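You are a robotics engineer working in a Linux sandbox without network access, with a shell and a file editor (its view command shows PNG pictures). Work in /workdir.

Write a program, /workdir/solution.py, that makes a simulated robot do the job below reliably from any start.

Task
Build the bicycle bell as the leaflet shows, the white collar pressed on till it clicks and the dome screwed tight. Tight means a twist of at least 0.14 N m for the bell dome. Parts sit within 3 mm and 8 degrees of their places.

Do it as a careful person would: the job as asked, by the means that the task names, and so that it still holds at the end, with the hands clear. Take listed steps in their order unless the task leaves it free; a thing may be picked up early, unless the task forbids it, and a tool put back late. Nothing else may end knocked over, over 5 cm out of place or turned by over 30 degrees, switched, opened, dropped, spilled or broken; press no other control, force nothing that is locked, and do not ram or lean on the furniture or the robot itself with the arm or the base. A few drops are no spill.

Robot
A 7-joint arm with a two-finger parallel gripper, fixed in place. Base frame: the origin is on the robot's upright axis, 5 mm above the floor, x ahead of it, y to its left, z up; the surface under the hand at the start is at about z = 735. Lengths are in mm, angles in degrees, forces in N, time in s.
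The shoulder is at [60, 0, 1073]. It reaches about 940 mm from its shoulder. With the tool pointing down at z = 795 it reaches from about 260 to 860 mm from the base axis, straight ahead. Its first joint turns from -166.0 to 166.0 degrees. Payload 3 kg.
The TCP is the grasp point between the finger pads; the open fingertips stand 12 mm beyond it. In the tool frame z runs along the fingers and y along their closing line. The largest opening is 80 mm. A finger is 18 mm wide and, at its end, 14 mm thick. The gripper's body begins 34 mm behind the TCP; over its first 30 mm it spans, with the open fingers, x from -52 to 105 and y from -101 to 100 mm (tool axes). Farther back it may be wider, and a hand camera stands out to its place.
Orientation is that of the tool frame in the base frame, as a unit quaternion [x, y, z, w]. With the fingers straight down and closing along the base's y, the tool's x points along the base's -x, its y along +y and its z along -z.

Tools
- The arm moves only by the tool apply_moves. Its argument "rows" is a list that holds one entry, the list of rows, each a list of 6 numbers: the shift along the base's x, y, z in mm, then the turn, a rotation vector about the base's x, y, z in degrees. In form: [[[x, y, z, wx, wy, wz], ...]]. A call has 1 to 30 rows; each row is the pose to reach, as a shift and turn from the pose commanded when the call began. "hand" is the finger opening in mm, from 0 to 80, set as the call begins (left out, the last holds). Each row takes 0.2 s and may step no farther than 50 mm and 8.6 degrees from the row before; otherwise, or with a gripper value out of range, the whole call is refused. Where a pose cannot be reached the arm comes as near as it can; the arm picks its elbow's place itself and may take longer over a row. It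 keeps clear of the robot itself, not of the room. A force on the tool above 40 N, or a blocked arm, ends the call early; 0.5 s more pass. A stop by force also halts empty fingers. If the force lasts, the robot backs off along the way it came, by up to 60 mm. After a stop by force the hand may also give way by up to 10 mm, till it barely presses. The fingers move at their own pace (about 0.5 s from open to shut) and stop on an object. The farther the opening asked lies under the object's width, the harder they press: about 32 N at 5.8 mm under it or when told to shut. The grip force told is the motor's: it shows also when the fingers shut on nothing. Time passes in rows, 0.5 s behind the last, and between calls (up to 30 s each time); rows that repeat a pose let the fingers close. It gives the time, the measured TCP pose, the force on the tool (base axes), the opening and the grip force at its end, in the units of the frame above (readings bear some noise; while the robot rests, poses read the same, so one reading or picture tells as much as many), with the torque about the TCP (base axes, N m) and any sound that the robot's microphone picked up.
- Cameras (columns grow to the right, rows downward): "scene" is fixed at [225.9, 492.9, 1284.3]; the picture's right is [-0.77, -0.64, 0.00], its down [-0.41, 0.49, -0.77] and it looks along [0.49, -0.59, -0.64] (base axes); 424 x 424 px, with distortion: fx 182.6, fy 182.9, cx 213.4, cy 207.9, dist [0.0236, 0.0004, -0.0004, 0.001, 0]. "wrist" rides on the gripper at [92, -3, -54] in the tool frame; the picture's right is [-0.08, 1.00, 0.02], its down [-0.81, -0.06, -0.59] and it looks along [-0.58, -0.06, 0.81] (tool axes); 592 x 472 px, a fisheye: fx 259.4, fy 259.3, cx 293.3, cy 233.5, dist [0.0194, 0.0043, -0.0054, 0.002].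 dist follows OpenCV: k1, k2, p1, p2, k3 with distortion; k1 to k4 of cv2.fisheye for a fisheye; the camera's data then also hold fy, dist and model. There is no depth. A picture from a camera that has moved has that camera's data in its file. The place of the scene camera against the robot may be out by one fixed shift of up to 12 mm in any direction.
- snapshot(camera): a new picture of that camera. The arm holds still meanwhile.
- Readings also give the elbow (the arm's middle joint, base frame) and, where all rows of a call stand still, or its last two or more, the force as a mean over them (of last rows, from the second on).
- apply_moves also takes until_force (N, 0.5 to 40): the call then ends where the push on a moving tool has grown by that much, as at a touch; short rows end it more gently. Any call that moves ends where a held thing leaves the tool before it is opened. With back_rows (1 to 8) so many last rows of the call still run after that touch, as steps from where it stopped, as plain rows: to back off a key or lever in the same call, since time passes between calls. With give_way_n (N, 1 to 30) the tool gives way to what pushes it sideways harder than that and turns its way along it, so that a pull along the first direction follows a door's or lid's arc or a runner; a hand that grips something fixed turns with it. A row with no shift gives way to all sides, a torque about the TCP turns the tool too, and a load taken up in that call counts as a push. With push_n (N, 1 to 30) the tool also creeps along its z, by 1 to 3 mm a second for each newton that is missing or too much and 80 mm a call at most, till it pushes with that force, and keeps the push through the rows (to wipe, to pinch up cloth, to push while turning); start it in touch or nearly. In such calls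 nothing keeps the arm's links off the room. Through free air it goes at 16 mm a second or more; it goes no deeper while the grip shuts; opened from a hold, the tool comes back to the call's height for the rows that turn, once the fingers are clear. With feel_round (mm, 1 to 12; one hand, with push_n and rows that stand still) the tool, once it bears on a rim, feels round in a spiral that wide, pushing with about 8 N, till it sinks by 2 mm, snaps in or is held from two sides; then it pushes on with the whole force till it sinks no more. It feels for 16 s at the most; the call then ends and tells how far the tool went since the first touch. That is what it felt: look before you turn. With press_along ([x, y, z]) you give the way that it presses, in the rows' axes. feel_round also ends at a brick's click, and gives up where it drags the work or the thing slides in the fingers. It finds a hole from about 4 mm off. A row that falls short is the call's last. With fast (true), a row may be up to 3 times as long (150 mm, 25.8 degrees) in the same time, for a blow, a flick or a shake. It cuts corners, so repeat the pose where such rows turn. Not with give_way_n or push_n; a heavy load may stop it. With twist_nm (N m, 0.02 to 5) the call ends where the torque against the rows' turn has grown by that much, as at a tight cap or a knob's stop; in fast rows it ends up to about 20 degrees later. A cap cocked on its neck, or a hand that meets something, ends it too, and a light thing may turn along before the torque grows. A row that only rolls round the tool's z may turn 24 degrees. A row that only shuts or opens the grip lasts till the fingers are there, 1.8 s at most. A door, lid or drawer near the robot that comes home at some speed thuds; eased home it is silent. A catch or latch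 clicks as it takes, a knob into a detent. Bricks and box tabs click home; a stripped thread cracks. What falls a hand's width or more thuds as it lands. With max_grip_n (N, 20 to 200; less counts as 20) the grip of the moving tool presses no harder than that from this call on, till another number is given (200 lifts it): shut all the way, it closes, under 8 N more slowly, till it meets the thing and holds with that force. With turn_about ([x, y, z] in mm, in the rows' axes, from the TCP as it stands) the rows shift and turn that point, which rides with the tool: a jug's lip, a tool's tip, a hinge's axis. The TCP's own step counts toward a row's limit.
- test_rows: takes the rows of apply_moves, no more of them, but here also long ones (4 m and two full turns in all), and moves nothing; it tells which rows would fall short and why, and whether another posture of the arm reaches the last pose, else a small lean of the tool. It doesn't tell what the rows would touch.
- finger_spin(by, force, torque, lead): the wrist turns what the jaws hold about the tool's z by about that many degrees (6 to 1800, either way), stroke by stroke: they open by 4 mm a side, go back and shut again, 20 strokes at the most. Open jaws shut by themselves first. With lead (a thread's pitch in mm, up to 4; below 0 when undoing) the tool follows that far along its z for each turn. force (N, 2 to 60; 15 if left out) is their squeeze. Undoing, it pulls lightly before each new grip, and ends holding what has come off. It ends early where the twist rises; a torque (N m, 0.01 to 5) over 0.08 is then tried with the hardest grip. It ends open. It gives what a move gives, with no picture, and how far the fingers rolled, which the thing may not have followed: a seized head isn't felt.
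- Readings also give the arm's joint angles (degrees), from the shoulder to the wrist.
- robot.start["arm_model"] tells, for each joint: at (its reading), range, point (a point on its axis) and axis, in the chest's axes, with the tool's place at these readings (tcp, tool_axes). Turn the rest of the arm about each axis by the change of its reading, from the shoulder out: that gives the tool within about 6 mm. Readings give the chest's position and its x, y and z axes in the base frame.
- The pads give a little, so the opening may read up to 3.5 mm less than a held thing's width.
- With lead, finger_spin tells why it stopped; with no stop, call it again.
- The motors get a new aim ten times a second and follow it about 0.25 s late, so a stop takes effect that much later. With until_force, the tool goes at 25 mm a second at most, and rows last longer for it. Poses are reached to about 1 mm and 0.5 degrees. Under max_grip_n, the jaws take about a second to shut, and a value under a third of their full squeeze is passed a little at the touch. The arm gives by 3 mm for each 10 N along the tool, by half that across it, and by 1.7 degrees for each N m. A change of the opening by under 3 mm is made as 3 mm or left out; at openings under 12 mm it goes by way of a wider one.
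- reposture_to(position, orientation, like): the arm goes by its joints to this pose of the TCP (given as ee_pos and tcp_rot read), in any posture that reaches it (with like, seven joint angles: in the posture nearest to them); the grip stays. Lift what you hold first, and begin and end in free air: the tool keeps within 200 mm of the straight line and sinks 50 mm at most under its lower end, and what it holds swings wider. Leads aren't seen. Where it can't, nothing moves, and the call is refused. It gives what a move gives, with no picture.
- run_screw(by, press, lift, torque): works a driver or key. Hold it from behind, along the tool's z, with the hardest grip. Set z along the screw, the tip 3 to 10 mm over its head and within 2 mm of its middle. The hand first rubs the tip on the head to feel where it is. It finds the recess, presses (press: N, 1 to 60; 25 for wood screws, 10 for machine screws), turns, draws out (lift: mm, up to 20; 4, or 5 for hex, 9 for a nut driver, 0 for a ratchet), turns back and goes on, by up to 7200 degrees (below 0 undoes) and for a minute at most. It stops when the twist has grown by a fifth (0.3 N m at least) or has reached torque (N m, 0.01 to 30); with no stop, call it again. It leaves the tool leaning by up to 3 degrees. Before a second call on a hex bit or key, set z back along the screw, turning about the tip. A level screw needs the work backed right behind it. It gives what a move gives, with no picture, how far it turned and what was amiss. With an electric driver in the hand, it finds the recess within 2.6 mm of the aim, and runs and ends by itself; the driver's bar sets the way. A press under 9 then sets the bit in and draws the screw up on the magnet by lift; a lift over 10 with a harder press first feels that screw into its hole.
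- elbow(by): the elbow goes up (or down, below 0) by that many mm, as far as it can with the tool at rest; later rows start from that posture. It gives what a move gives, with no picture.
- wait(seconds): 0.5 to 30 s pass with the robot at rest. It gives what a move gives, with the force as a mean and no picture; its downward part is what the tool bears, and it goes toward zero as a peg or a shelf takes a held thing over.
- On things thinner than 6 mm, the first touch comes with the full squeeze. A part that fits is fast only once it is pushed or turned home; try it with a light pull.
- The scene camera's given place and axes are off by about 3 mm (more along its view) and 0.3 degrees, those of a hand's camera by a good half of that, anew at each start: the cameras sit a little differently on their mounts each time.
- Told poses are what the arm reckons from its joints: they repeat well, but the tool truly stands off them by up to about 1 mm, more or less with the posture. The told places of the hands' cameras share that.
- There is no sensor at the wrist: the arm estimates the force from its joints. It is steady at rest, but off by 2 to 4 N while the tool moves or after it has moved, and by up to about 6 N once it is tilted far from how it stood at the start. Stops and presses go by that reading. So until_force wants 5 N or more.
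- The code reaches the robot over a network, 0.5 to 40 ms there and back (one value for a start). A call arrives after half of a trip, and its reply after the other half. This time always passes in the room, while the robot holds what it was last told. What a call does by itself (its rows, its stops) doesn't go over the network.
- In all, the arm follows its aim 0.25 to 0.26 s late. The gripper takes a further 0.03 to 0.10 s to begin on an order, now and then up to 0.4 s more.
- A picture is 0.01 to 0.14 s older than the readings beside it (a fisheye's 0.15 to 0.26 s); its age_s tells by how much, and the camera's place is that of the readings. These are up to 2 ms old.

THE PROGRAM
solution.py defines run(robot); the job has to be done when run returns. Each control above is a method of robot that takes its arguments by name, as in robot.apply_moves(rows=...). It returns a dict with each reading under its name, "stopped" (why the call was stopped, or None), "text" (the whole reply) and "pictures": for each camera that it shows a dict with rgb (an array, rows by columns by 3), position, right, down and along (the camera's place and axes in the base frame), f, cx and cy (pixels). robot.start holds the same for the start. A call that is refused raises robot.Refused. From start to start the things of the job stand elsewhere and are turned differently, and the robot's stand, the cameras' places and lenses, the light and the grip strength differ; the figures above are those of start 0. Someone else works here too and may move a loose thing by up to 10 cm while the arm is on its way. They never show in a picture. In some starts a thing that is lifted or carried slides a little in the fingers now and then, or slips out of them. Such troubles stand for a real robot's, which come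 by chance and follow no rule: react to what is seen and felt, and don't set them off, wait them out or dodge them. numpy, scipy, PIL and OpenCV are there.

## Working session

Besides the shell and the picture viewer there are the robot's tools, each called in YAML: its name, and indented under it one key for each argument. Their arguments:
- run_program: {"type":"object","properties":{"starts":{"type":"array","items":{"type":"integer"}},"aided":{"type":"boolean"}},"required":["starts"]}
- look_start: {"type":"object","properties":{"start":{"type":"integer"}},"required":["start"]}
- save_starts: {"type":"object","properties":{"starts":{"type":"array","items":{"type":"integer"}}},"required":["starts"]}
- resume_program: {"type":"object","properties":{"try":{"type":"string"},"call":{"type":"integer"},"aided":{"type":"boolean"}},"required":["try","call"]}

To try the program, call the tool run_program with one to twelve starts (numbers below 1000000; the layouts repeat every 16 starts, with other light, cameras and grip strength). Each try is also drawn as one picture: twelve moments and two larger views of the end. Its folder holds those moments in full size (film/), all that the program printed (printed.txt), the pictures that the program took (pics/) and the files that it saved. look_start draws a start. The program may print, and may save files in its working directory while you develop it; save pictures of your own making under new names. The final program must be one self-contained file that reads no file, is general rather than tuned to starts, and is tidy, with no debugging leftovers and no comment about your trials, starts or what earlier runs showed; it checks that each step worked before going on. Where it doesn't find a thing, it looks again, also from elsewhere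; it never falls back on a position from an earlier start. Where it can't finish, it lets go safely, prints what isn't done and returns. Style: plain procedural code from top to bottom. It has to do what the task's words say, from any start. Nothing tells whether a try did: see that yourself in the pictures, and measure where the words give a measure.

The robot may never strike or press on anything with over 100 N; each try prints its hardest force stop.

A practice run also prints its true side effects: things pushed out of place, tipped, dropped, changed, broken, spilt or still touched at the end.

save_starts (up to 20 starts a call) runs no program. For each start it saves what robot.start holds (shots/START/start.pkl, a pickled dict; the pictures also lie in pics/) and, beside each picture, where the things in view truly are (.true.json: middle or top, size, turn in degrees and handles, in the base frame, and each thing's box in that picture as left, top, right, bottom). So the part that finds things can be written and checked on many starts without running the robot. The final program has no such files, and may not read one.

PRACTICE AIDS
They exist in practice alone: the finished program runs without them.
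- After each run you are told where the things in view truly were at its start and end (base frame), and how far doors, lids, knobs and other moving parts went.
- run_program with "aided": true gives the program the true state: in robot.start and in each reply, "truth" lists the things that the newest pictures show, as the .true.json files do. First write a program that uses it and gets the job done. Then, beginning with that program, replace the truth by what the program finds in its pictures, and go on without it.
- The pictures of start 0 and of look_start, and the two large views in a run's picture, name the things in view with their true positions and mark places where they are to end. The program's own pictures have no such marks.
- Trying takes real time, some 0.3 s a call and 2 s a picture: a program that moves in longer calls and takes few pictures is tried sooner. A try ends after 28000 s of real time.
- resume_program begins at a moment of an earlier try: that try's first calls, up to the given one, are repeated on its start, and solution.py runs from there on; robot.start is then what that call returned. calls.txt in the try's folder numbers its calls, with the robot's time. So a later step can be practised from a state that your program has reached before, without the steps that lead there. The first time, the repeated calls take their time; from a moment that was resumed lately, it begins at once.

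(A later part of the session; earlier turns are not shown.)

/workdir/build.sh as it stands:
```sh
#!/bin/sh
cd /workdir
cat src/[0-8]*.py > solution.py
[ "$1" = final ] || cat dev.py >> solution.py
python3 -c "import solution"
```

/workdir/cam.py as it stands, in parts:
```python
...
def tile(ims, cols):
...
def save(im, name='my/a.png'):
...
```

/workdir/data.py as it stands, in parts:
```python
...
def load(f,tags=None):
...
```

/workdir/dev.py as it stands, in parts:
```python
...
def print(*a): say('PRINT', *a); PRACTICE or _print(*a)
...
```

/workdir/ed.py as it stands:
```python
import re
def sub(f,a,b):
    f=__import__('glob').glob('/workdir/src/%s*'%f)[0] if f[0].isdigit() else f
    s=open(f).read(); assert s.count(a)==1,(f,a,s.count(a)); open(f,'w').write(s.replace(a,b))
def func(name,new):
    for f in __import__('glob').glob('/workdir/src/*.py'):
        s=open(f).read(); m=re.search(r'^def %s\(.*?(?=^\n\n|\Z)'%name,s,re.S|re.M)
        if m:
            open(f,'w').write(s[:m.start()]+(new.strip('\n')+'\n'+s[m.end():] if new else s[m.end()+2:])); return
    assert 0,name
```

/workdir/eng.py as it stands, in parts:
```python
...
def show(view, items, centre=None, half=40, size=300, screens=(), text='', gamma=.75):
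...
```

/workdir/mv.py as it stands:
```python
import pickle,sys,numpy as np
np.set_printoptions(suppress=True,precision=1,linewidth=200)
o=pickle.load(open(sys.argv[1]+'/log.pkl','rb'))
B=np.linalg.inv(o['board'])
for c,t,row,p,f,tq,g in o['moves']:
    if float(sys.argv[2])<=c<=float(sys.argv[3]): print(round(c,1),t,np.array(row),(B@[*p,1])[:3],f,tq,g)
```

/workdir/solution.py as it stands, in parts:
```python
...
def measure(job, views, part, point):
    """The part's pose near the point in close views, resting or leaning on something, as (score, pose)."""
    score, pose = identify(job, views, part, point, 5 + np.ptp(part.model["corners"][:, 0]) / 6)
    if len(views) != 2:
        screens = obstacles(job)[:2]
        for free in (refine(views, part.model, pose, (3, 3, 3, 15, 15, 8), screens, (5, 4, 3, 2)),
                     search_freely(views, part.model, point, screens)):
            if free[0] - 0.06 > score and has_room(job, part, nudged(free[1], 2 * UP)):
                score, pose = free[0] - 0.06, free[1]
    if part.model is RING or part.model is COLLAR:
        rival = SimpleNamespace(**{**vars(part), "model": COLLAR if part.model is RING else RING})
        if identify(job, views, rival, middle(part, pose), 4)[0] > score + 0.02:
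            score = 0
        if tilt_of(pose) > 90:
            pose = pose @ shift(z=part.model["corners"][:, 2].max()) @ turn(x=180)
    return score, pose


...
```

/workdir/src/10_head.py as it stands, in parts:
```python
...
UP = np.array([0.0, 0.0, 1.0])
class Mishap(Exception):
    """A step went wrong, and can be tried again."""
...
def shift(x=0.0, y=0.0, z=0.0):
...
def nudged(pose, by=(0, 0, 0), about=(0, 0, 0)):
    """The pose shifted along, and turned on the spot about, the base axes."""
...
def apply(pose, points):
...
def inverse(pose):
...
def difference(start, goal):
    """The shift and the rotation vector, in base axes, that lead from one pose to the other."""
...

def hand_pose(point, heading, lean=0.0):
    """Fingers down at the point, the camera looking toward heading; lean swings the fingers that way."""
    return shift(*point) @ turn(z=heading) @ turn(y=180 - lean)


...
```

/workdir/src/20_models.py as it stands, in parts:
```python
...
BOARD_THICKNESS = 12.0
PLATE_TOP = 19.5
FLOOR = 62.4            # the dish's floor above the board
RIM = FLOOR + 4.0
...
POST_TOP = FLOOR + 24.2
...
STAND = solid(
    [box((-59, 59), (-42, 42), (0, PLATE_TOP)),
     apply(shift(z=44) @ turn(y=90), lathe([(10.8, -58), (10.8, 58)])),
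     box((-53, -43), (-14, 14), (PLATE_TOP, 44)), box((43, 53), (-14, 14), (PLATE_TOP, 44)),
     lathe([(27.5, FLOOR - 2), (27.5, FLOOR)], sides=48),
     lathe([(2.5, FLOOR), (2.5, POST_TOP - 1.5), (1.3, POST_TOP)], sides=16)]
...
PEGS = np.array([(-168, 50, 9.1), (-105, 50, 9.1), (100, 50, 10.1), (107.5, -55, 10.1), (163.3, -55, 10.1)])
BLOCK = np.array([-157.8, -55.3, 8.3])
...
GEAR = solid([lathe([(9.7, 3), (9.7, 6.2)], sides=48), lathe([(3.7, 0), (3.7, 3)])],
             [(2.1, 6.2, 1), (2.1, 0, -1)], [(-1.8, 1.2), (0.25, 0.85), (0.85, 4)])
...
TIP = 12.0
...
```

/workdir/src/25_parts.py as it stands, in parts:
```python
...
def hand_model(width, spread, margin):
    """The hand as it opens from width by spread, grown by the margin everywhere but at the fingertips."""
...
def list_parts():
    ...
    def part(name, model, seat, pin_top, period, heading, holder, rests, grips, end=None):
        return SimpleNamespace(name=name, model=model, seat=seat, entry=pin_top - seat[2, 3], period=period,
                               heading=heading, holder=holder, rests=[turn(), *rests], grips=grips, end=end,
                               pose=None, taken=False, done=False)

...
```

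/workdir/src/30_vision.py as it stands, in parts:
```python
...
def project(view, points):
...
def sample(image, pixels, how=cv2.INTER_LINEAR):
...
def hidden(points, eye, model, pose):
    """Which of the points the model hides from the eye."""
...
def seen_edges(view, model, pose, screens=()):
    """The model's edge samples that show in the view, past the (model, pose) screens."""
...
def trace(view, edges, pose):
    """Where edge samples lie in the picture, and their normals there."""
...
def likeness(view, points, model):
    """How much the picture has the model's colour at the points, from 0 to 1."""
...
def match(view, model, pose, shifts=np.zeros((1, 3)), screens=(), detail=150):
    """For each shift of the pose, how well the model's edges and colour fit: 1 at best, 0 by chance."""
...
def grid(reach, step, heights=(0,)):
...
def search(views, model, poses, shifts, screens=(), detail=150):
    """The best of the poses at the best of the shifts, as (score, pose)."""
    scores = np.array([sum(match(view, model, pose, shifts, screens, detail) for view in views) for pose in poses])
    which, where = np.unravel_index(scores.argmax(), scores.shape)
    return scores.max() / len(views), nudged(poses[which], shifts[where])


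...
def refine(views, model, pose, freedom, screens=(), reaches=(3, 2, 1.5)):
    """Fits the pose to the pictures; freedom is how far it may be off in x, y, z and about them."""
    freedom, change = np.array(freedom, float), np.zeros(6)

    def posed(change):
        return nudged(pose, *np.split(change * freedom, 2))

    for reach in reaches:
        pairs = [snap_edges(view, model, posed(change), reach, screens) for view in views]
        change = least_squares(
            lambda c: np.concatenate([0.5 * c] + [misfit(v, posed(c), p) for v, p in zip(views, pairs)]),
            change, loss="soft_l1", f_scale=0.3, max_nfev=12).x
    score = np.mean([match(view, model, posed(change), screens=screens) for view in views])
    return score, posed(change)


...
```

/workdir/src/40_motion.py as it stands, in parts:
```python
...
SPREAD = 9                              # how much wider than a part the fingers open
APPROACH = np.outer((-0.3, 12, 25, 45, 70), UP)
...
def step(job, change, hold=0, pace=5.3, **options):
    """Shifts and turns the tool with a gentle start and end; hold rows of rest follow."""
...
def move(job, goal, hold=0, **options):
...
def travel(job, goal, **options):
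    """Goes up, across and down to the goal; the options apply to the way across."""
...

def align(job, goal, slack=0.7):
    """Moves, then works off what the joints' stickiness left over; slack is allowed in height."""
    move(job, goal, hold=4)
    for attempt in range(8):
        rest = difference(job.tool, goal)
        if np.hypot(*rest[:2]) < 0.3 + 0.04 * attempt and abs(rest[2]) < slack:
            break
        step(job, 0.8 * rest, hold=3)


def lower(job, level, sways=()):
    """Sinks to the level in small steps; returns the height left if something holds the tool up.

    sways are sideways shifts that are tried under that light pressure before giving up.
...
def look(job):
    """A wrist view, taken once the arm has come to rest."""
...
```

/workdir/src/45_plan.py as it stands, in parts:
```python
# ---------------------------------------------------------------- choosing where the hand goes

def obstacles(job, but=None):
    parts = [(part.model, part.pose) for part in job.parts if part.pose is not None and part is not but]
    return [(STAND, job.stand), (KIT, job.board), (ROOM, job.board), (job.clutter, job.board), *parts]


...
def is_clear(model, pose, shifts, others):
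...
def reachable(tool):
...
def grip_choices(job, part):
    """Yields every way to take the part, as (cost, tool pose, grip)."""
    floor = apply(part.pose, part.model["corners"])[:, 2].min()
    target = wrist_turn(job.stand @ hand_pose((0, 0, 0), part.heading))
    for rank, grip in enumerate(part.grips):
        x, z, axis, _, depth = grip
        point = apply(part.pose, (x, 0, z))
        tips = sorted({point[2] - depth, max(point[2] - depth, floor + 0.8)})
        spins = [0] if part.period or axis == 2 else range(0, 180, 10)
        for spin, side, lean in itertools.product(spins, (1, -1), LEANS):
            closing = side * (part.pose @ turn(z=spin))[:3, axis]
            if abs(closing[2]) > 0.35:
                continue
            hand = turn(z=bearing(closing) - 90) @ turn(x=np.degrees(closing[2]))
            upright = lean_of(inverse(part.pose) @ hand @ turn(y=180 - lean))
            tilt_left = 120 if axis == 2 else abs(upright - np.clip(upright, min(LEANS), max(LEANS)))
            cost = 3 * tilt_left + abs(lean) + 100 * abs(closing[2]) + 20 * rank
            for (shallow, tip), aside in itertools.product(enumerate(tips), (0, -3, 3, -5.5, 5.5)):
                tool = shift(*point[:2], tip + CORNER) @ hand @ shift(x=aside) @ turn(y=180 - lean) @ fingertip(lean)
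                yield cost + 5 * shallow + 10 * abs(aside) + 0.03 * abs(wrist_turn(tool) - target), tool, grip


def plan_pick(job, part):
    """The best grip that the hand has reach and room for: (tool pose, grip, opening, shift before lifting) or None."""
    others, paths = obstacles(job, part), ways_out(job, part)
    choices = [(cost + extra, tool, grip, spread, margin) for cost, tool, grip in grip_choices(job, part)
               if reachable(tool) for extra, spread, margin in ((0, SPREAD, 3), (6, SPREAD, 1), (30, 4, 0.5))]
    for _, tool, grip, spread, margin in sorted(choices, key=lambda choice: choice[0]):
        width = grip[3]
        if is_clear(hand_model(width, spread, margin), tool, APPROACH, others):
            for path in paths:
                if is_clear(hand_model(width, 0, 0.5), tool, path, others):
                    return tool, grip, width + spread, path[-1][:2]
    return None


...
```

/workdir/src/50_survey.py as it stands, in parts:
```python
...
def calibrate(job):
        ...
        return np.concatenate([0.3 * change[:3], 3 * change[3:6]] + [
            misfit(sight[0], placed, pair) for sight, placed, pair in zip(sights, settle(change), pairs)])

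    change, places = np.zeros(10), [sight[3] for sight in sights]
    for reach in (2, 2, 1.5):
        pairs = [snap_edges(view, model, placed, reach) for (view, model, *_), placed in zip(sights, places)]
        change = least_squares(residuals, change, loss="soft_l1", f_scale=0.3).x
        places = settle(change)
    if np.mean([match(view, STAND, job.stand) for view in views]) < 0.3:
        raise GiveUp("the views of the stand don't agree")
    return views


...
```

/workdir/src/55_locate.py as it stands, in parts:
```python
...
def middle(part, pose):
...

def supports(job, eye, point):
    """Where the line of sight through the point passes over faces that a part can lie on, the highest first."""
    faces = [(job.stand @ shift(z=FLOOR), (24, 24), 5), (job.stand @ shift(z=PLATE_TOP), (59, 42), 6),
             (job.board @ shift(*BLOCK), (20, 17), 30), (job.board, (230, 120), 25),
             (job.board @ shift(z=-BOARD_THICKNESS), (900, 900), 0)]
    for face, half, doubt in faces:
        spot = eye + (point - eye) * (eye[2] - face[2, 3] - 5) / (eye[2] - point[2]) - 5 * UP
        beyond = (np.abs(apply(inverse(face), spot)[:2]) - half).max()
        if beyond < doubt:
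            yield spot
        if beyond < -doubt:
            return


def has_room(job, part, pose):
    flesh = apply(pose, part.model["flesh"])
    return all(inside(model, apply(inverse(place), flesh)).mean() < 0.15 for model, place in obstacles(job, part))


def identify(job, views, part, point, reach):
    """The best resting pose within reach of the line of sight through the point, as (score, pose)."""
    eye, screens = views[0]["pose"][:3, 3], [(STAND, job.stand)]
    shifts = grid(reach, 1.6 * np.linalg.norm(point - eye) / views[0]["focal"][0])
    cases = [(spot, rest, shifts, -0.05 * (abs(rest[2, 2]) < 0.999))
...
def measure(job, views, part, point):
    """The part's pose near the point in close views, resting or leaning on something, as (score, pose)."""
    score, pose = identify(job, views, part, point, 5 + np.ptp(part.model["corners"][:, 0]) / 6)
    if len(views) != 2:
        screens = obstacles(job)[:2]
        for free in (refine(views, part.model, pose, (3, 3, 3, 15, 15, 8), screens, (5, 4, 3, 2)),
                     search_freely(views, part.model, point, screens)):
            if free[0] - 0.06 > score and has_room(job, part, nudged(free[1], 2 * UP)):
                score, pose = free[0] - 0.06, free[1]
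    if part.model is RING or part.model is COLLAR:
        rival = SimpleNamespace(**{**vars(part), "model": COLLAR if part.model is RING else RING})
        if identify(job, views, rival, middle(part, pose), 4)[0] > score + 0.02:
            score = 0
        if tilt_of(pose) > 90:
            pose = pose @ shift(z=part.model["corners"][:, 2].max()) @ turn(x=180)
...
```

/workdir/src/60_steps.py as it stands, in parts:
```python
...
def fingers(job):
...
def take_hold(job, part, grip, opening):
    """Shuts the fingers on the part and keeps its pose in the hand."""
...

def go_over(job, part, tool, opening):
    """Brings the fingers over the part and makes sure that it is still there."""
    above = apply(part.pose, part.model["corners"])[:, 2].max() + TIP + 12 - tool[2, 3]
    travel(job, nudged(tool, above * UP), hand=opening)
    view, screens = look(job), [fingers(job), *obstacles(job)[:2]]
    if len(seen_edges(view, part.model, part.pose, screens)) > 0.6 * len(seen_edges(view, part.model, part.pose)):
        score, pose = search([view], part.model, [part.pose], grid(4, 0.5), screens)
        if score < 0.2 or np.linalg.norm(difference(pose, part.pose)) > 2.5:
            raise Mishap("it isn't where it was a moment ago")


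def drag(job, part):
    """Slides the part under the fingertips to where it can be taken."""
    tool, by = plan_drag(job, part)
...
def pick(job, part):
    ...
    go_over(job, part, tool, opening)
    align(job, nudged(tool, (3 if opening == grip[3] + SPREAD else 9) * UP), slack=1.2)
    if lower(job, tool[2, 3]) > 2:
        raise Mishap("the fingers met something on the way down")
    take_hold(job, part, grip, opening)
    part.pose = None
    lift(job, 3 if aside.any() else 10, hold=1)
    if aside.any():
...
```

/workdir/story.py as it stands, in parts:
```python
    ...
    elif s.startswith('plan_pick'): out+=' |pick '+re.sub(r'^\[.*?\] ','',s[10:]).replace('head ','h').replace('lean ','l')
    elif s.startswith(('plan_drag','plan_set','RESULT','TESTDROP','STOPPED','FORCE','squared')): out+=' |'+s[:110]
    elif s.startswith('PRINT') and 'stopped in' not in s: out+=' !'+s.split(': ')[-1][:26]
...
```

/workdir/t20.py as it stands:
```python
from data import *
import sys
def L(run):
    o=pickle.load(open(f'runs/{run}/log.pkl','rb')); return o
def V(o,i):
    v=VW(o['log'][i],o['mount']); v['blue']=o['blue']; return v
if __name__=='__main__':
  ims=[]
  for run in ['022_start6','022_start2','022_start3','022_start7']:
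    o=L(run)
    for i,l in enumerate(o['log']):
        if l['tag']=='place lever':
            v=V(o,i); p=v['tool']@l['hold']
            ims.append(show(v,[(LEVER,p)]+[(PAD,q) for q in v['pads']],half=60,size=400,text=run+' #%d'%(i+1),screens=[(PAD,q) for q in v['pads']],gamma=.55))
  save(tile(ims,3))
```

```bash
cd /workdir && sed -i "s/    elif s.startswith(('plan_drag'/    elif s.startswith('FORCE'): out+=' F'+s.split()[1]\n    elif s.startswith(('plan_drag'/" story.py; python3 story.py 026_start14 | cut -c1-330 | awk 'NR<=26'; cat > t27.py <<'E'
from t20 import *
o=L('026_start9')
for xyz,lean in (((13,-45.5,25),-38),((13,-46,23),-45)):
    tool=o['board']@hand_pose(xyz,-88,lean); print(apply(inverse(tool)@o['log'][100]['stand'],[(0,0,POST_TOP),(16,0,FLOOR+16),(-27,-32,FLOOR+12),(12,-25,RIM)]))
o=L('026_start13'); p=o['log'][41]['poses'][1]; ims=[]
up=o['board']@shift(-89,39.5,0); vs=[V(o,i) for i in (38,39,40)]
s,up=refine(vs,GEAR,search(vs,GEAR,[up],grid(3,.3))[1],(2,2,0,0,0,0)); print(s,[match(v,GEAR,up) for v in vs],[match(v,GEAR,p) for v in vs])
for q in (None,up,p):
  for v in vs: ims.append(show(v,[(GEAR,q)] if q is not None else [],centre=up[:3,3],half=45,size=300))
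save(tile(ims,3))
E
python3 t27.py
```

```text
55 lever 0.57 [-161,-67,8,-139,0] #9 [([-154,-62,14],162,0)] |pick h41 l0 ((-4,4,1,9,2),18) |STOPPED stopped in row 6: the held thing left the tool; the commanded pose is  place lever at [-158,-65,115] !it left the fingers
140 lever 0.57 [-171,-96,0,-171,0] #16 [([-163,-97,6],129,0)] |pick h99 l0 ((-6,2,0,50,4),60) !it has to be put down and  |plan_set_down [90,-97,14] head 90 lean -0 [84,-97,1,-180,0]
229 lever 0.62 [83,-96,0,-179,0] #22 [([92,-98,6],120,0)] |pick h1 l0 ((-4,4,1,9,2),18) |TESTDROP place lever [88,-97,34] !it left the fingers
324 lever 0.60 [84,-97,0,178,0] #29 [([91,-99,6],116,0)] |pick h-2 l0 ((-4,4,1,9,2),18) |RESULT ok lever
424 gear 0.95 [-105,50,9,83,0] #35 [([-106,51,12],-6,0)] |pick h103 l0 ((0,5,1,20,3),28) |TESTDROP place gear [-105,50,109] !it left the fingers
487 gear 0.94 [-105,50,9,83,0] #41 [([-106,51,12],-6,0)] |pick h103 l0 ((0,5,1,20,3),28) |RESULT ok gear
570 striker arm 0.81 [-168,50,9,-102,0] #47 [([-168,50,17],77,0)] |pick h78 l14 ((0,9,1,12,3),21) |TESTDROP place striker arm [-58,24,118] !it left the fingers
647 striker arm 0.51 [-78,94,6,142,88] #54 [([-73,101,6],-37,90)] |pick None None |plan_drag [-80,102,25] head -98 lean -22 [ 43.42 -11.82   0.  ] L1 !it had to be slid into the
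735 striker arm 0.54 [-40,84,6,147,87] #60 [([-35,90,6],-32,90)] |pick None None |plan_drag [-35,91,24] head 65 lean 0 [45.   -0.05  0.  ] L1 !it had to be slid into the
816 striker arm 0.61 [-13,92,17,-34,179] #66 [([-14,92,8],-34,180)] |pick None None |plan_drag [-22,91,29] head 124 lean 0 [45.   -0.13  0.  ] !it had to be slid into the
895 striker arm 0.61 [9,92,12,-39,133] #72 [([6,87,6],-39,131)] |pick None None |plan_drag [6,91,28] head 108 lean 0 [70.   -0.05  0.  ] !it had to be slid into the
971 striker arm 0.06 [45,90,29,166,47] #78 [([16,84,6],-41,90)]
1016 striker arm 0.59 [22,89,7,139,92] #82 [([16,84,6],-41,90)] |pick None None |plan_drag [17,83,25] head 107 lean 0 [44  11.13  0.  ] !it had to be slid into the
1090 striker arm 0.56 [21,90,4,-76,74] #88 [([29,92,6],-76,74)] |pick None None |plan_drag [29,92,25] head 91 lean 0 [ 43.43 -11.78   0.  ] L1 !it had to be slid into the
1168 striker arm 0.57 [55,81,12,103,132] #94 [([48,80,6],-77,131)] |pick None None |plan_drag [49,80,27] head 105 lean 0 [24.17  6.37  0.  ] !it had to be slid into the
1248 striker arm 0.55 [62,83,4,103,74] #100 [([54,81,6],-77,74)] |pick None None |plan_drag [54,81,24] head 104 lean 0 [24.24  6.14  0.  ] L1 !it had to be slid into the
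1336 striker arm 0.63 [70,85,0,108,0] #106 [([69,85,8],-72,0)] |pick h108 l-7 ((0,9,1,12,3),21) |RESULT ok striker arm
1442 left ring 0.74 [163,-55,10,83,0] #112 [([107,-55,12],-162,0),([162,-54,12],-6,0)] |pick h173 l0 ((0,2,1,13,4),22) |TESTDROP place left ring [3,4,116] !it left the fingers
1519 left ring 0.07 [162,-55,10,83,0] #121 [([107,-55,12],-162,0)]
1542 left ring 0.43 [-37,2,63,5,64] #124 [([107,-55,12],-162,0)] |pick None None |plan_drag [-37,4,83] head 157 lean 22 [-18.78 -67.43   0.  ] !it isn't where it was a mo |squared left ring |squared striker arm
1671 left ring 0.37 [-19,21,68,-98,62] #136 [([107,-55,12],-162,0)]
1703 left ring 0.08 [164,-54,10,83,0] #140 [([107,-55,12],-162,0)]
1726 left ring 0.44 [-35,2,64,8,64] #143 [([107,-55,12],-162,0)] |pick None None |plan_drag [-35,4,84] head 157 lean -22 [-18.09 -67.62   0.  ] !it isn't where it was a mo
1792 left ring 0.44 [-36,3,61,-166,62] #151 [([107,-55,12],-162,0)] |pick None None |plan_drag [-35,9,82] head 157 lean 29 [-18.33 -67.56   0.  ] !it had to be slid into the
1884 left ring 0.50 [-47,-29,59,94,48] #161 [([107,-55,12],-162,0)] |pick None None |plan_drag [-47,-27,79] head -171 lean 29 [ 19.57 -67.21   0.  ] !it had to be slid into the
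[[ 82.17 -10.74 -13.97]
 [ 76.7    5.25  -7.84]
 [ 50.16 -38.78 -23.5 ]
 [ 49.73   0.43 -13.68]]
[[ 85.03 -10.72  -4.91]
 [ 78.86   5.27   0.51]
 [ 54.42 -38.77 -18.27]
 [ 52.8    0.44  -8.58]]
0.5709272728774557 [array([0.85]), array([0.84]), array([0.03])] [array([0.81]), array([0.83]), array([0.33])]
```

View /workdir/my/a.png

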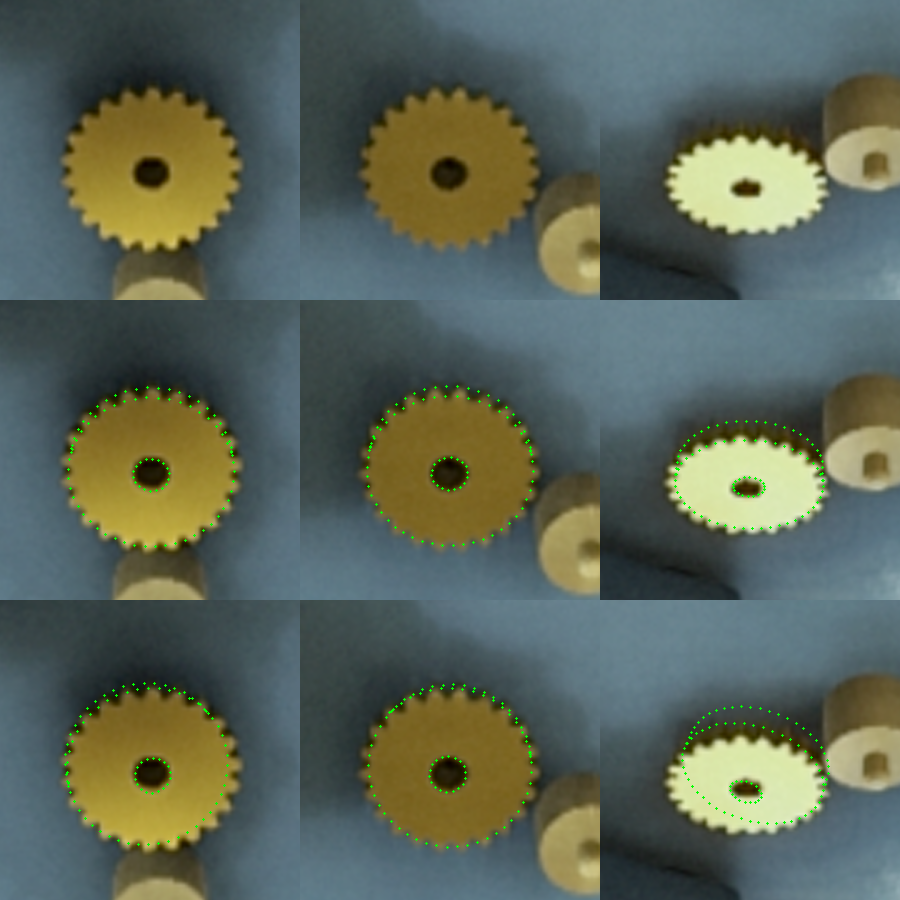

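```bash
cd /workdir && cat > e7.py <<'E'
from ed import *
func('match','''
def agreement(view, model, pose, shifts, screens, detail):
    """For each shift of the pose, how well the model's edges and its colour agree with the view."""
    edges = seen_edges(view, model, pose, screens)
    flesh = apply(pose, model["flesh"])
    for screen in screens:
        flesh = flesh[~hidden(flesh, view["pose"][:3, 3], *screen)]
    if len(edges) < 12 or not len(flesh):
        return np.zeros((2, len(shifts)))
    edges, flesh = edges[::1 + len(edges) // detail], flesh[::1 + 3 * len(flesh) // detail]
    nx, ny = trace(view, edges, pose)[1].T
    scores = []
    for some in np.array_split(shifts[:, None], 1 + len(shifts) // 2000):
        grain = sample(view["soft" if model is GEAR else "sharp"], project(view, apply(pose, edges[:, 0]) + some))
        scores.append([(grain[..., 0] * (nx * nx - ny * ny) + grain[..., 1] * 2 * nx * ny).mean(1),
                       likeness(view, flesh + some, model).mean(1) if model["colour"] else np.ones(len(some))])
    return np.hstack(scores)


def match(views, model, pose, shifts=np.zeros((1, 3)), screens=(), detail=150):
    """For each shift of the pose, how well it fits the views: 1 at best, 0 by chance. Glare may spoil some colour."""
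    outline, colour = np.mean([agreement(view, model, pose, shifts, screens, detail) for view in views], axis=0)
    return outline * np.clip(1.6 * colour, 0.3, 1)
''')
sub('30','''    scores = np.array([sum(match(view, model, pose, shifts, screens, detail) for view in views) for pose in poses])''',
'''    scores = np.array([match(views, model, pose, shifts, screens, detail) for pose in poses])''')
sub('30','return scores.max() / len(views), nudged','return scores.max(), nudged')
sub('30','''    score = np.mean([match(view, model, posed(change), screens=screens) for view in views])
    return score, posed(change)''','''    return match(views, model, posed(change), screens=screens)[0], posed(change)''')
sub('50','np.mean([match(view, STAND, job.stand) for view in views]) < 0.3','match(views, STAND, job.stand)[0] < 0.3')
func('align','''
def align(job, goal, slack=0.7):
    """Moves, then works off what the joints' stickiness left over; slack is allowed in height."""
    free = np.array(job.reading["force"])
    move(job, goal, hold=4)
    for attempt in range(8):
        if np.linalg.norm(job.reading["force"] - free) > 9:
            raise Mishap("the hand met something")
        rest = difference(job.tool, goal)
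        if np.hypot(*rest[:2]) < 0.3 + 0.04 * attempt and abs(rest[2]) < slack:
            break
        step(job, 0.8 * rest, hold=3)
''')
sub('45','tips = sorted({point[2] - depth, max(point[2] - depth, floor + 0.8)})',
 'tips = sorted({max(point[2] - depth, floor + gap) for gap in (-9, 0.8, min(point[2] - floor, 3.5))})')
sub('45','''if reachable(tool) for extra, spread, margin in ((0, SPREAD, 3), (6, SPREAD, 1), (30, 4, 0.5))]''',
'''if reachable(tool) for extra, spread, margin in ROOM_FOR_FINGERS[:max(3 - part.bumps, 1)]]''')
sub('45','''# ---------------------------------------------------------------- choosing where the hand goes
''','''# ---------------------------------------------------------------- choosing where the hand goes

# Cost, extra opening and margin, from roomy to tight; each bump into something rules the tightest out.
ROOM_FOR_FINGERS = ((0, SPREAD, 3), (6, SPREAD, 1), (30, 4, 0.5))

''')
sub('25','pose=None, taken=False, done=False)','pose=None, doubted=np.eye(4), bumps=0, taken=False, done=False)')
func('go_over','''
def go_over(job, part, tool, opening):
    """Brings the fingers over the part and makes sure that it is still there, unless a second search has shown it."""
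    above = apply(part.pose, part.model["corners"])[:, 2].max() + TIP + 16 - tool[2, 3]
    travel(job, nudged(tool, above * UP), hand=opening)
    view, screens = look(job), [fingers(job), *obstacles(job)[:2]]
    shown = len(seen_edges(view, part.model, part.pose, screens)) > 0.6 * len(seen_edges(view, part.model, part.pose))
    if shown and distance(part.pose, part.doubted) > 2:
        score, pose = search([view], part.model, [part.pose], grid(4, 0.5), screens)
        if score < 0.2 or distance(pose, part.pose) > 2.5:
            part.doubted = part.pose
            raise Mishap("it isn't where it was a moment ago")
''')
sub('10','''def hand_pose(''','''def distance(one, other):
    return np.linalg.norm(one[:3, 3] - other[:3, 3])


def hand_pose(''')
sub('60','''    align(job, nudged(tool, (3 if opening == grip[3] + SPREAD else 9) * UP), slack=1.2)
    if lower(job, tool[2, 3]) > 2:
        raise Mishap("the fingers met something on the way down")
    take_hold(job, part, grip, opening)
    part.pose = None
''','''    roomy = is_clear(hand_model(grip[3], SPREAD, 3), tool, APPROACH[1:], obstacles(job, part))
    try:
        align(job, nudged(tool, (3 if roomy else job.tool[2, 3] - tool[2, 3]) * UP), slack=1.2)
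        if lower(job, tool[2, 3]) > 2.5:
            raise Mishap("the fingers met something on the way down")
    except Mishap:
        part.bumps += 1
        raise
    take_hold(job, part, grip, opening)
    part.pose, part.bumps = None, 0
''')
sub('60','''    roomy = is_clear(hand_model(grip[3], SPREAD, 3), tool, APPROACH[1:], obstacles(job, part))
''','''    roomy = opening >= grip[3] + SPREAD and is_clear(hand_model(grip[3], SPREAD, 3), tool, APPROACH + 3 * UP,
                                                     obstacles(job, part))
''')
func('supports','''
def supports(job, eye, point):
    """Where the line of sight through the point passes over faces that a part can lie on, the highest first."""
    faces = [(job.stand @ shift(z=FLOOR), (24, 24), 5), (job.stand @ shift(z=PLATE_TOP), (59, 42), 6),
             (job.board @ shift(*BLOCK), (20, 17), 30), (job.board, (230, 120), 25),
             (job.board @ shift(z=-BOARD_THICKNESS), (900, 900), 0)]
    for face, half, doubt in faces:
        spot = eye + (point - eye) * (eye[2] - face[2, 3] - 5) / (eye[2] - point[2]) - 5 * UP
        beyond = (np.abs(apply(inverse(face), spot)[:2]) - half).max()
        if beyond < doubt:
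            yield spot
        if beyond < -doubt:
            return


def can_lean(job, part, pose):
    """Whether something bears the part in this pose; a bare peg must not pass for it."""
    centre, lowest = middle(part, pose), apply(pose, part.model["corners"])[:, 2].min()
    in_dish = np.hypot(*apply(inverse(job.stand), centre)[:2]) < 27
    return (any(-2.5 < lowest - spot[2] < (22 if in_dish else 8) for spot in supports(job, centre + 200 * UP, centre))
            and (part.period or np.hypot(*(apply(job.board, PEGS) - centre)[:, :2].T).min() > 5)
            and has_room(job, part, nudged(pose, 2 * UP)))
''')
sub('55','has_room(job, part, nudged(free[1], 2 * UP))','can_lean(job, part, free[1])')
E
python3 e7.py; ./build.sh; python3 lint.py | grep -v shadows;  export OMP_NUM_THREADS=1; (timeout 570 python3 -u t17.py lever gear dome > my/o1 &  timeout 570 python3 -u t17.py ring collar arm > my/o2; wait; cat my/o1 my/o2)
```

```text
unused run
1 lever tilt 0: wide [149, 4, 4] close 0.61 d4 t0 (4s 14s)
4 lever tilt 90: wide [10, 12, 438] close 0.49 d4 t91 (5s 14s)
9 lever tilt 12: wide [3, 6, 270] close 0.42 d4 t15 (3s 18s)
13 gear tilt 0: wide [158, 11, 131] close 0.76 d1 t0 (1s 9s)
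3 collar tilt 180: wide [18, 64, 233] close 0.50 d14 t0 (1s 0s)
5 right ring tilt 0: wide [234, 1, 292] close 0.73 d1 t0 (1s 9s)
9 striker arm tilt 74: wide [2] close 0.09 d19 t0 (1s 13s)
9 left ring tilt 0: wide [247, 1, 40] close 0.78 d0 t0 (1s 9s)
9 right ring tilt 180: wide [187, 1, 246] close 0.60 d0 t0 (1s 9s)
9 collar tilt 90: wide [191, 200, 6] close 0.66 d1 t86 (1s 8s)
10 striker arm tilt 74: wide [17, 16, 214] close 0.44 d14 t132 (3s 1s)
12 left ring tilt 0: wide [1, 240, 49] close 0.00 d11 t90 (1s 9s)
12 collar tilt 90: wide [383, 273, 204] close 0.04 d6 t90 (1s 0s)
13 left ring tilt 180: wide [140, 1, 196] close 0.59 d1 t0 (1s 9s)
13 right ring tilt 180: wide [230, 1, 63] close 0.77 d0 t0 (1s 9s)
```

```bash
cd /workdir && cat > e8.py <<'E'
from ed import *
sub('55','''    if len(views) != 2:
        screens = obstacles(job)[:2]
''','''    screens = obstacles(job)[:2]
    if len(views) != 2 and min(match([view], part.model, pose, screens=screens)[0] for view in views) < 0.5:
''')
E
python3 e8.py; ./build.sh; echo "DROP_P = 1; PRACTICE = True" >> solution.py
```

```text
(no output)
```

run_program:
  starts: [9,12,0,10]
  aided: true

```text
start 9: the program ran to its end; ended at 1736 s after 1072 calls; force stops 0; side effects: none; picture: runs/027_start9/film.png
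truly, at the start (base frame, mm): thumb lever middle [336.0, 609.0, 775.0], turned -87.0 degrees; gear wheel middle [446.0, 647.0, 773.0], turned 152.0 degrees; striker arm middle [399.0, 689.0, 778.0], turned -152.0 degrees; striker ring middle [533.0, 427.0, 773.0], turned -37.0 degrees; striker ring middle [575.0, 389.0, 773.0], turned -43.0 degrees; retaining collar middle [598.0, 510.0, 774.0], turned 48.0 degrees; bell dome middle [624.0, 411.0, 772.0], turned 141.0 degrees; folded blue t-shirt middle [790.0, 174.0, 801.0], turned -42.0 degrees; folded blue t-shirt middle [790.0, 175.0, 779.0], turned -41.0 degrees; folded blue t-shirt middle [798.0, 173.0, 759.0], turned -43.0 degrees
truly, at the end (base frame, mm): thumb lever middle [477.0, 550.0, 829.0], turned -40.0 degrees; gear wheel middle [476.0, 423.0, 764.0], turned -175.0 degrees; striker arm middle [488.0, 403.0, 767.0], turned 144.0 degrees; striker ring middle [533.0, 427.0, 773.0], turned -37.0 degrees; striker ring middle [575.0, 390.0, 773.0], turned -43.0 degrees; bell dome middle [497.0, 547.0, 842.0], turned -108.0 degrees; bell stand middle [497.0, 547.0, 804.0], turned -42.0 degrees; bell kit board middle [491.0, 540.0, 772.0], turned -42.0 degrees; bell leaflet middle [639.0, 727.0, 881.0], turned -42.0 degrees
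FAIL every try to fit the gear went wrong
FAIL the striker arm lies where the hand can't get at it

start 12: the program ran to its end; ended at 1094 s after 703 calls; force stops 0; side effects: none; picture: runs/027_start12/film.png
truly, at the start (base frame, mm): thumb lever middle [705.0, 260.0, 774.0], turned -64.0 degrees; gear wheel middle [790.0, 196.0, 772.0], turned -99.0 degrees; striker arm middle [802.0, 258.0, 777.0], turned -64.0 degrees; striker ring middle [644.0, 10.0, 772.0], turned 78.0 degrees; striker ring middle [632.0, -45.0, 772.0], turned -113.0 degrees; bell dome middle [751.0, -137.0, 772.0], turned -165.0 degrees; bell stand middle [729.0, 102.0, 804.0], turned -102.0 degrees; bell kit board middle [719.0, 104.0, 772.0], turned -102.0 degrees
truly, at the end (base frame, mm): thumb lever middle [722.0, 122.0, 828.0], turned -105.0 degrees; bell dome middle [729.0, 102.0, 842.0], turned -152.0 degrees; bell stand middle [729.0, 102.0, 804.0], turned -102.0 degrees; bell kit board middle [719.0, 104.0, 772.0], turned -102.0 degrees; bell leaflet middle [949.0, 56.0, 881.0], turned -102.0 degrees

start 0: the program ran to its end; ended at 2644 s after 1563 calls; force stops 3, the hardest at 40 N; side effects: ringer dome is still touched; picture: runs/027_start0/film.png
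truly, at the start (base frame, mm): thumb lever middle [710.0, 251.0, 761.0], turned -147.0 degrees; bell dome middle [766.0, -138.0, 758.0], turned -72.0 degrees
truly, at the end (base frame, mm): thumb lever middle [730.0, 99.0, 815.0], turned -103.0 degrees; gear wheel middle [620.0, 28.0, 750.0], turned 106.0 degrees; striker arm middle [737.0, 79.0, 817.0], turned -103.0 degrees; striker ring middle [734.0, 64.0, 821.0], turned 67.0 degrees; striker ring middle [741.0, 95.0, 821.0], turned -160.0 degrees; retaining collar middle [737.0, 79.0, 824.0], turned -4.0 degrees; bell dome middle [668.0, 191.0, 828.0], turned 120.0 degrees; bell stand middle [737.0, 79.0, 791.0], turned -102.0 degrees; bell kit board middle [728.0, 82.0, 759.0], turned -102.0 degrees; bell leaflet middle [957.0, 33.0, 868.0], turned -102.0 degrees; blue t-shirt middle [770.0, 582.0, 767.0], its own corners (two of the hem, then the upper outer ends) [[693.0, 591.0, 737.0], [765.0, 586.0, 737.0], [799.0, 473.0, 736.0], [733.0, 667.0, 736.0]], the middle of its top edge [848.0, 541.0, 741.0], 20% lying open
FAIL every try to fit the gear went wrong
FAIL every try to fit the dome went wrong

start 10: the program ran to its end; ended at 3687 s after 2028 calls; force stops 0; side effects: none; picture: runs/027_start10/film.png
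truly, at the start (base frame, mm): thumb lever middle [732.0, 195.0, 776.0], turned 85.0 degrees; striker arm middle [827.0, 201.0, 779.0], turned 27.0 degrees; bell dome middle [767.0, -113.0, 773.0], turned 138.0 degrees
truly, at the end (base frame, mm): thumb lever middle [744.0, 66.0, 830.0], turned -102.0 degrees; gear wheel middle [765.0, 43.0, 827.0], turned 52.0 degrees; striker arm middle [751.0, 46.0, 832.0], turned 79.0 degrees; striker ring middle [749.0, 29.0, 835.0], turned -108.0 degrees; striker ring middle [742.0, 28.0, 784.0], turned 128.0 degrees; retaining collar middle [855.0, -25.0, 756.0], turned 50.0 degrees; bell dome middle [637.0, 28.0, 773.0], turned -177.0 degrees; bell stand middle [751.0, 46.0, 805.0], turned -103.0 degrees; bell kit board middle [741.0, 48.0, 773.0], turned -103.0 degrees; bell leaflet middle [970.0, -3.0, 882.0], turned -103.0 degrees
FAIL the left ring lies where the hand can't get at it
FAIL the collar wasn't found
FAIL every try to fit the dome went wrong
```

```bash
cd /workdir && for s in 9 0; do python3 story.py 027_start$s | grep -vE "^[0-9]+ (lever|collar|left|right)" | cut -c1-300 | sed 's/!it has to be put down and //; s/the commanded pose is//' | awk '{k=$2; n[k]++; if(n[k]<=5) print}'; done
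```

```text
253 gear 0.97 [-104,49,9,42,0] #27 [([-104,49,12],-166,0)] |pick h102 l0 ((0,5,1,20,3),28) |TESTDROP place gear [-104,49,81] !it left the fingers
321 gear 0.84 [-104,70,6,42,180] #34 [([-104,70,3],167,180)] |pick h102 l22 ((0,5,1,20,3),28)  |plan_set_down [90,-97,15] head 0 lean -45 [82,-97,12,-78,113] |STOPPED stopped in row 5: the held thing left the tool;   set_down gear at [-89,56,118] !it l
401 gear 0.65 [-99,64,6,42,180] #41 [([-98,64,3],156,180)] |pick h-138 l-45 ((0,5,1,20,3),24)  |plan_set_down [90,-97,16] head 90 lean 29 [90,-89,12,-89,106]
493 gear 0.87 [91,-76,6,42,180] #47 [([91,-75,3],30,180)] |pick h82 l29 ((0,5,1,20,3),28)  |plan_set_down [90,-97,15] head 0 lean -45 [82,-97,12,-72,106]
574 gear 0.88 [69,-96,6,42,180] #53 [([69,-97,3],-60,180)] |pick h82 l29 ((0,5,1,20,3),28)  |plan_set_down [90,-97,14] head 0 lean -45 [82,-97,12,-72,106] L0
1007 striker arm 0.08 [71,-103,11,162,132] #88 [([-167,49,17],-110,0)]
1042 striker arm 0.78 [-167,50,9,71,0] #91 [([-167,49,17],-110,0)] |pick h161 l0 ((0,9,0,43,4),52) |TESTDROP place striker arm [-65,25,117] !it left the fingers
1120 striker arm 0.64 [-108,11,16,-163,178] #98 [([-108,11,8],17,180)] |pick h-163 l-45 ((0,9,1,12,3),21)  |plan_set_down [90,-97,26] head 90 lean 29 [90,-97,24,90,106]
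1215 striker arm 0.65 [90,-67,16,-89,178] #104 [([90,-67,8],-89,180)] |pick h-179 l29 ((0,9,0,43,4),52)  |plan_set_down [90,-97,14] head 90 lean -26 [90,-96,14,-180,124] L6
1322 striker arm 0.50 [90,-97,11,8,130] #110 [([90,-104,7],-174,128)] |pick None None |RESULT fail the striker arm lies where the hand can't get at it [([90,-104,7],-174,128)]
1619 dome 0.71 [186,-6,0,42,0] #138 [([186,-7,11],-177,0)] |pick h22 l0 ((0,5,1,58,4),67) |TESTDROP place dome [107,1,117] !it left the fingers
1682 dome 0.66 [106,0,0,42,0] #145 [([107,0,11],-139,0)] |pick h32 l0 ((0,5,1,58,4),67) |RESULT ok dome !PRINT The bell is built.

288 gear 0.97 [-105,49,9,102,0] #28 [([-107,49,11],169,0)] |pick h102 l0 ((0,5,1,20,3),28) |STOPPED stopped in row 6: the held thing left the tool;   place gear at [-105,49,117] !it left the fingers
339 gear 0.98 [-106,49,9,102,0] #34 [([-107,47,11],161,0)] |pick h102 l0 ((0,5,1,20,3),28) |TESTDROP place gear [-101,48,116] !it left the fingers
400 gear 0.78 [-72,38,6,102,180] #41 [([-73,36,2],3,180)] |pick h12 l22 ((0,5,1,20,3),28) L15 !the fingers met something 
462 gear 0.85 [-72,38,6,102,180] #47 [([-73,36,2],3,180)] |pick h12 l22 ((0,5,1,20,3),28) L15 !the fingers met something 
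538 gear 0.84 [-72,38,6,102,180] #53 [([-73,36,2],3,180)] |pick None None |plan_drag [-74,44,19] head 172 lean -22 [-18.21 -67.59   0.  ] L2 !it had to be slid into the
1066 striker arm 0.08 [73,-100,11,-89,132] #99
1106 striker arm 0.22 [-154,-72,8,-178,0] #103
1137 striker arm 0.80 [-168,49,9,-104,0] #105 [([-170,48,16],78,0)] |pick h166 l0 ((0,9,0,43,4),52) |TESTDROP place striker arm [-120,37,117] !it left the fingers
1216 striker arm 0.62 [-152,41,11,89,124] #112 [([-160,40,6],89,122)] |pick h179 l-7 ((0,9,0,43,4),52)  |plan_set_down [90,-97,15] head 90 lean 29 [90,-100,6,0,87] L6
1295 striker arm 0.57 [89,-99,7,178,92] #118 [([88,-92,6],-1,94)] |pick h-92 l22 ((0,9,0,43,4),52)  |plan_set_down [90,-97,15] head -90 lean -45 [90,-92,3,180,25] L92
2344 dome 0.60 [207,82,0,102,0] #209 [([205,82,10],30,0)] |pick h92 l0 ((0,5,1,58,4),67) |TESTDROP place dome [55,29,117] !it left the fingers
2406 dome 0.77 [117,17,22,102,180] #216 [([115,16,10],134,180)] |pick h122 l29 ((0,5,1,58,4),67) !it isn't where it was a mo
2447 dome 0.78 [117,17,22,102,180] #222 [([115,16,10],134,180)] |pick h112 l29 ((0,5,1,58,4),67)  |plan_set_down [90,-97,32] head 0 lean -45 [86,-97,31,-32,106] L3
2530 dome 0.75 [56,-98,23,141,162] #228 [([59,-99,13],22,163)] |pick h173 l29 ((0,5,1,58,4),67) !it isn't where it was a mo
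2580 dome 0.74 [56,-98,23,6,162] #234 [([59,-99,13],22,163)] |pick h176 l29 ((0,5,1,58,4),67)  |plan_set_down [-95,-97,28] head -90 lean -69 [-95,-93,27,-112,64] |STOPPED stopped in row 5: the arm was blocked (forearm on something outside);  set_down dome at [-96,-96,90] |
```

```bash
cd /workdir && python3 story.py 027_start10 | grep -E "^[0-9]+ (collar|left|dome)" | cut -c1-260 | sed 's/!it has to be put down and //; s/the commanded pose is//' | awk '{k=$2; n[k]++; if(n[k]<=5) print}'; python3 mv.py runs/027_start0 1320 1340 | cut -c1-130 | tail -12; python3 - <<'E'
import pickle,glob
s=pickle.load(open(glob.glob('/workdir/shots/*/start.pkl')[0],'rb')); print(s['arm_model'])
E
grep -n "test_rows" -B3 -A6 runs/021_start0/solution.py | tail -30; head -c 900 runs/021_start0/printed.txt
```

```text
527 left ring 0.84 [164,-55,10,103,0] #53 [([107,-55,13],-16,0),([163,-55,13],20,0)] |pick h173 l0 ((0,2,1,13,4),22) |TESTDROP place left ring [27,-6,117] !it left the fingers
604 left ring 0.05 [224,-40,6,120,90] #62 [([107,-55,13],-16,0)]
636 left ring 0.34 [-15,-92,0,103,0] #65 [([107,-55,13],-16,0),([19,5,23],-129,0)]
665 left ring 0.00 [232,50,6,103,0] #68 [([107,-55,13],-16,0)]
700 left ring 0.16 [-12,26,69,-135,90] #72 [([107,-55,13],-16,0),([19,5,23],-129,0)]
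1716 collar 1.05 [100,50,10,103,0] #184 [([100,50,14],90,0)] |pick h173 l0 ((0,4,1,12,3),21) |TESTDROP place collar [36,26,116] !it left the fingers
1779 collar 0.31 [-15,-92,0,103,0] #191
1807 collar 0.00 [1,-98,6,180,90] #194 [([46,127,-5],153,90)]
1829 collar 0.00 [-29,0,68,162,90] #197 [([46,127,-5],153,90)]
1870 collar 0.00 [-15,-92,0,103,0] #201
2818 dome 0.74 [152,61,0,103,0] #315 [([152,61,12],-119,0)] |pick h83 l0 ((0,5,1,58,4),67) |TESTDROP place dome [59,30,116] !it left the fingers
2875 dome 0.79 [121,17,22,103,180] #322 [([121,17,12],-111,180)] |pick h113 l29 ((0,5,1,58,4),67)  |plan_set_down [90,-97,32] head 0 lean -45 [86,-97,31,-33,106]
2956 dome 0.67 [41,-95,10,4,20] #328 [([43,-96,12],151,180)] |pick h152 l0 ((0,5,1,58,4),67) |STOPPED stopped in row 6: the held thing left the tool;   place dome at [-2,6,93] !it left the fingers
3034 dome 0.74 [11,-60,22,103,180] #336 [([11,-60,12],-175,176)] |pick h103 l29 ((0,5,1,58,4),67) [-3.58 11.45]  |plan_set_down [90,-97,32] head 0 lean -45 [86,-97,31,0,106]
3114 dome 0.70 [46,-100,12,7,17] #342 [([46,-99,12],92,180)] |pick h145 l0 ((0,5,1,58,4),67) F[1,1,19] !the hand met something |plan_set_down [90,-97,15] head 90 lean 18 [90,-95,1,-50,0] L2
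1325.7 pick striker arm [0. 0. 0. 0. 0. 0.] [ 89.5 -89.7  16.6] [0.3, -0.1, 0.9] [-0.22, 0.11, 0.01] 42.3
1326.8 pick striker arm [ 0.  0. 10.  0.  0.  0.] [ 89.6 -89.7  26.5] [-0.5, -0.5, -0.2] [-0.05, 0.15, -0.09] 42.3
1328.6 set_down striker arm [ 0.   0.  94.1  0.   0.   0. ] [ 89.7 -90.2 120.7] [-0.2, -1.2, -0.6] [0.02, 0.1, -0.13] 42.3
1332.2 set_down striker arm [ -6.7   1.2  -3.  -18.  -64.4  -0.6] [ 89.7 -96.1 119.7] [-0.6, 1.1, 0.2] [-0.13, 0.12, -0.24] 42.3
1332.9 set_down striker arm [ -1.   -0.1 -96.8   0.1  -0.3  -0. ] [ 89.8 -96.1 119.2] [-0.7, 1.2, 0.3] [-0.14, 0.13, -0.24] 42.3
1334.0 set_down striker arm [0. 0. 0. 0. 0. 0.] [ 89.8 -96.1 119.3] [-0.6, 1.2, 0.3] [-0.13, 0.13, -0.24] 42.3
1335.0 set_down striker arm [-0.  -0.  -1.1  0.   0.   0. ] [ 89.8 -96.1 118. ] [-0.5, 0.6, 0.3] [-0.08, 0.11, -0.11] 42.3
1335.9 set_down striker arm [-0.  -0.  -1.1  0.   0.   0. ] [ 89.8 -95.9 117.1] [0.0, -0.5, -0.8] [0.0, -0.03, -0.09] 42.3
1336.8 set_down striker arm [-0.  -0.  -1.1  0.   0.   0. ] [ 89.8 -96.1 116.1] [-0.3, -0.2, -0.3] [-0.02, -0.01, -0.06] 42.3
1337.7 set_down striker arm [-0.  -0.  -1.1  0.   0.   0. ] [ 89.9 -96.1 114.9] [-0.2, -0.9, -0.1] [0.07, 0.01, 0.01] 42.3
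1338.7 set_down striker arm [-0.  -0.  -1.1  0.   0.   0. ] [ 89.4 -96.2 115. ] [0.5, -1.7, -0.1] [0.01, 0.06, 0.09] 42.3
1339.6 set_down striker arm [-0.  -0.  -1.1  0.   0.   0. ] [ 89.4 -96.3 113.9] [0.5, -1.4, 1.1] [0.06, 0.09, 0.08] 42.3
{'at': [61.51, -4.5, 1.83, 118.18, 0.12, 66.31, 63.29], 'range': [[-164.0, 164.0], [-99.0, 99.0], [-164.0, 164.0], [6.0, 174.0], [-164.0, 164.0], [-33.0, 179.0], [-209.0, 119.0]], 'point': [[60.0, 0.0, 0.0], [60.0, 0.0, 0.0], [48.2, -21.8, 315.0], [85.1, 51.7, 321.5], [258.0, 395.5, 242.8], [258.0, 395.5, 242.8], [297.6, 474.1, 135.8]], 'axis': [[0.0, 0.0, 1.0], [-0.8789, 0.4771, 0.0], [-0.0374, -0.0689, 0.9969], [-0.8936, 0.4489, -0.0025], [0.412, 0.8179, -0.4017], [-0.8932, 0.4496, -0.0005], [0.0005, -0.0001, -1.0]], 'slides': [False, False, False, False, False, False, False], 'tcp': [297.7, 474.1, 35.8], 'tool_axes': [[-1.0, 0.0002, -0.0005], [0.0002, 1.0, -0.0001], [0.0005, -0.0001, -1.0]]}
1052-        for lean in (-50, -60, -70, -80, -90):
1053-            mid = hand_pose([*polar(620, 20), 860], 20 + side)
1054-            rows = [difference(job.tool, hand_pose([*polar(620, 20), 860], 20 + side / 2)).tolist(), difference(job.tool, mid).tolist(), difference(job.tool, hand_pose([*polar(620, 20), 860], 20 + side, lean)).tolist(), difference(job.tool, hand_pose([*polar(620, 20), 790], 20 + side, lean)).tolist()]
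1055:            t = robot.test_rows(rows=[rows])['text']
1056-            out.append((side, lean, t))
1057-    pickle.dump(out, open('reach.pkl', 'wb')); out = []
1058-    move(job, hand_pose([*polar(500, 30), 1050], 20))
1059-    for spin in (0, 45, 90, 135, 180, 270):
1060-        T = np.eye(4); T[:3, :3] = np.transpose([c['along'], c['right'], c['down']]); T[:3, 3] = np.array(c['position']) + 250 * np.array(c['along']) + 70 * np.array(c['down'])
1061-        T = T @ turn(z=spin)
```

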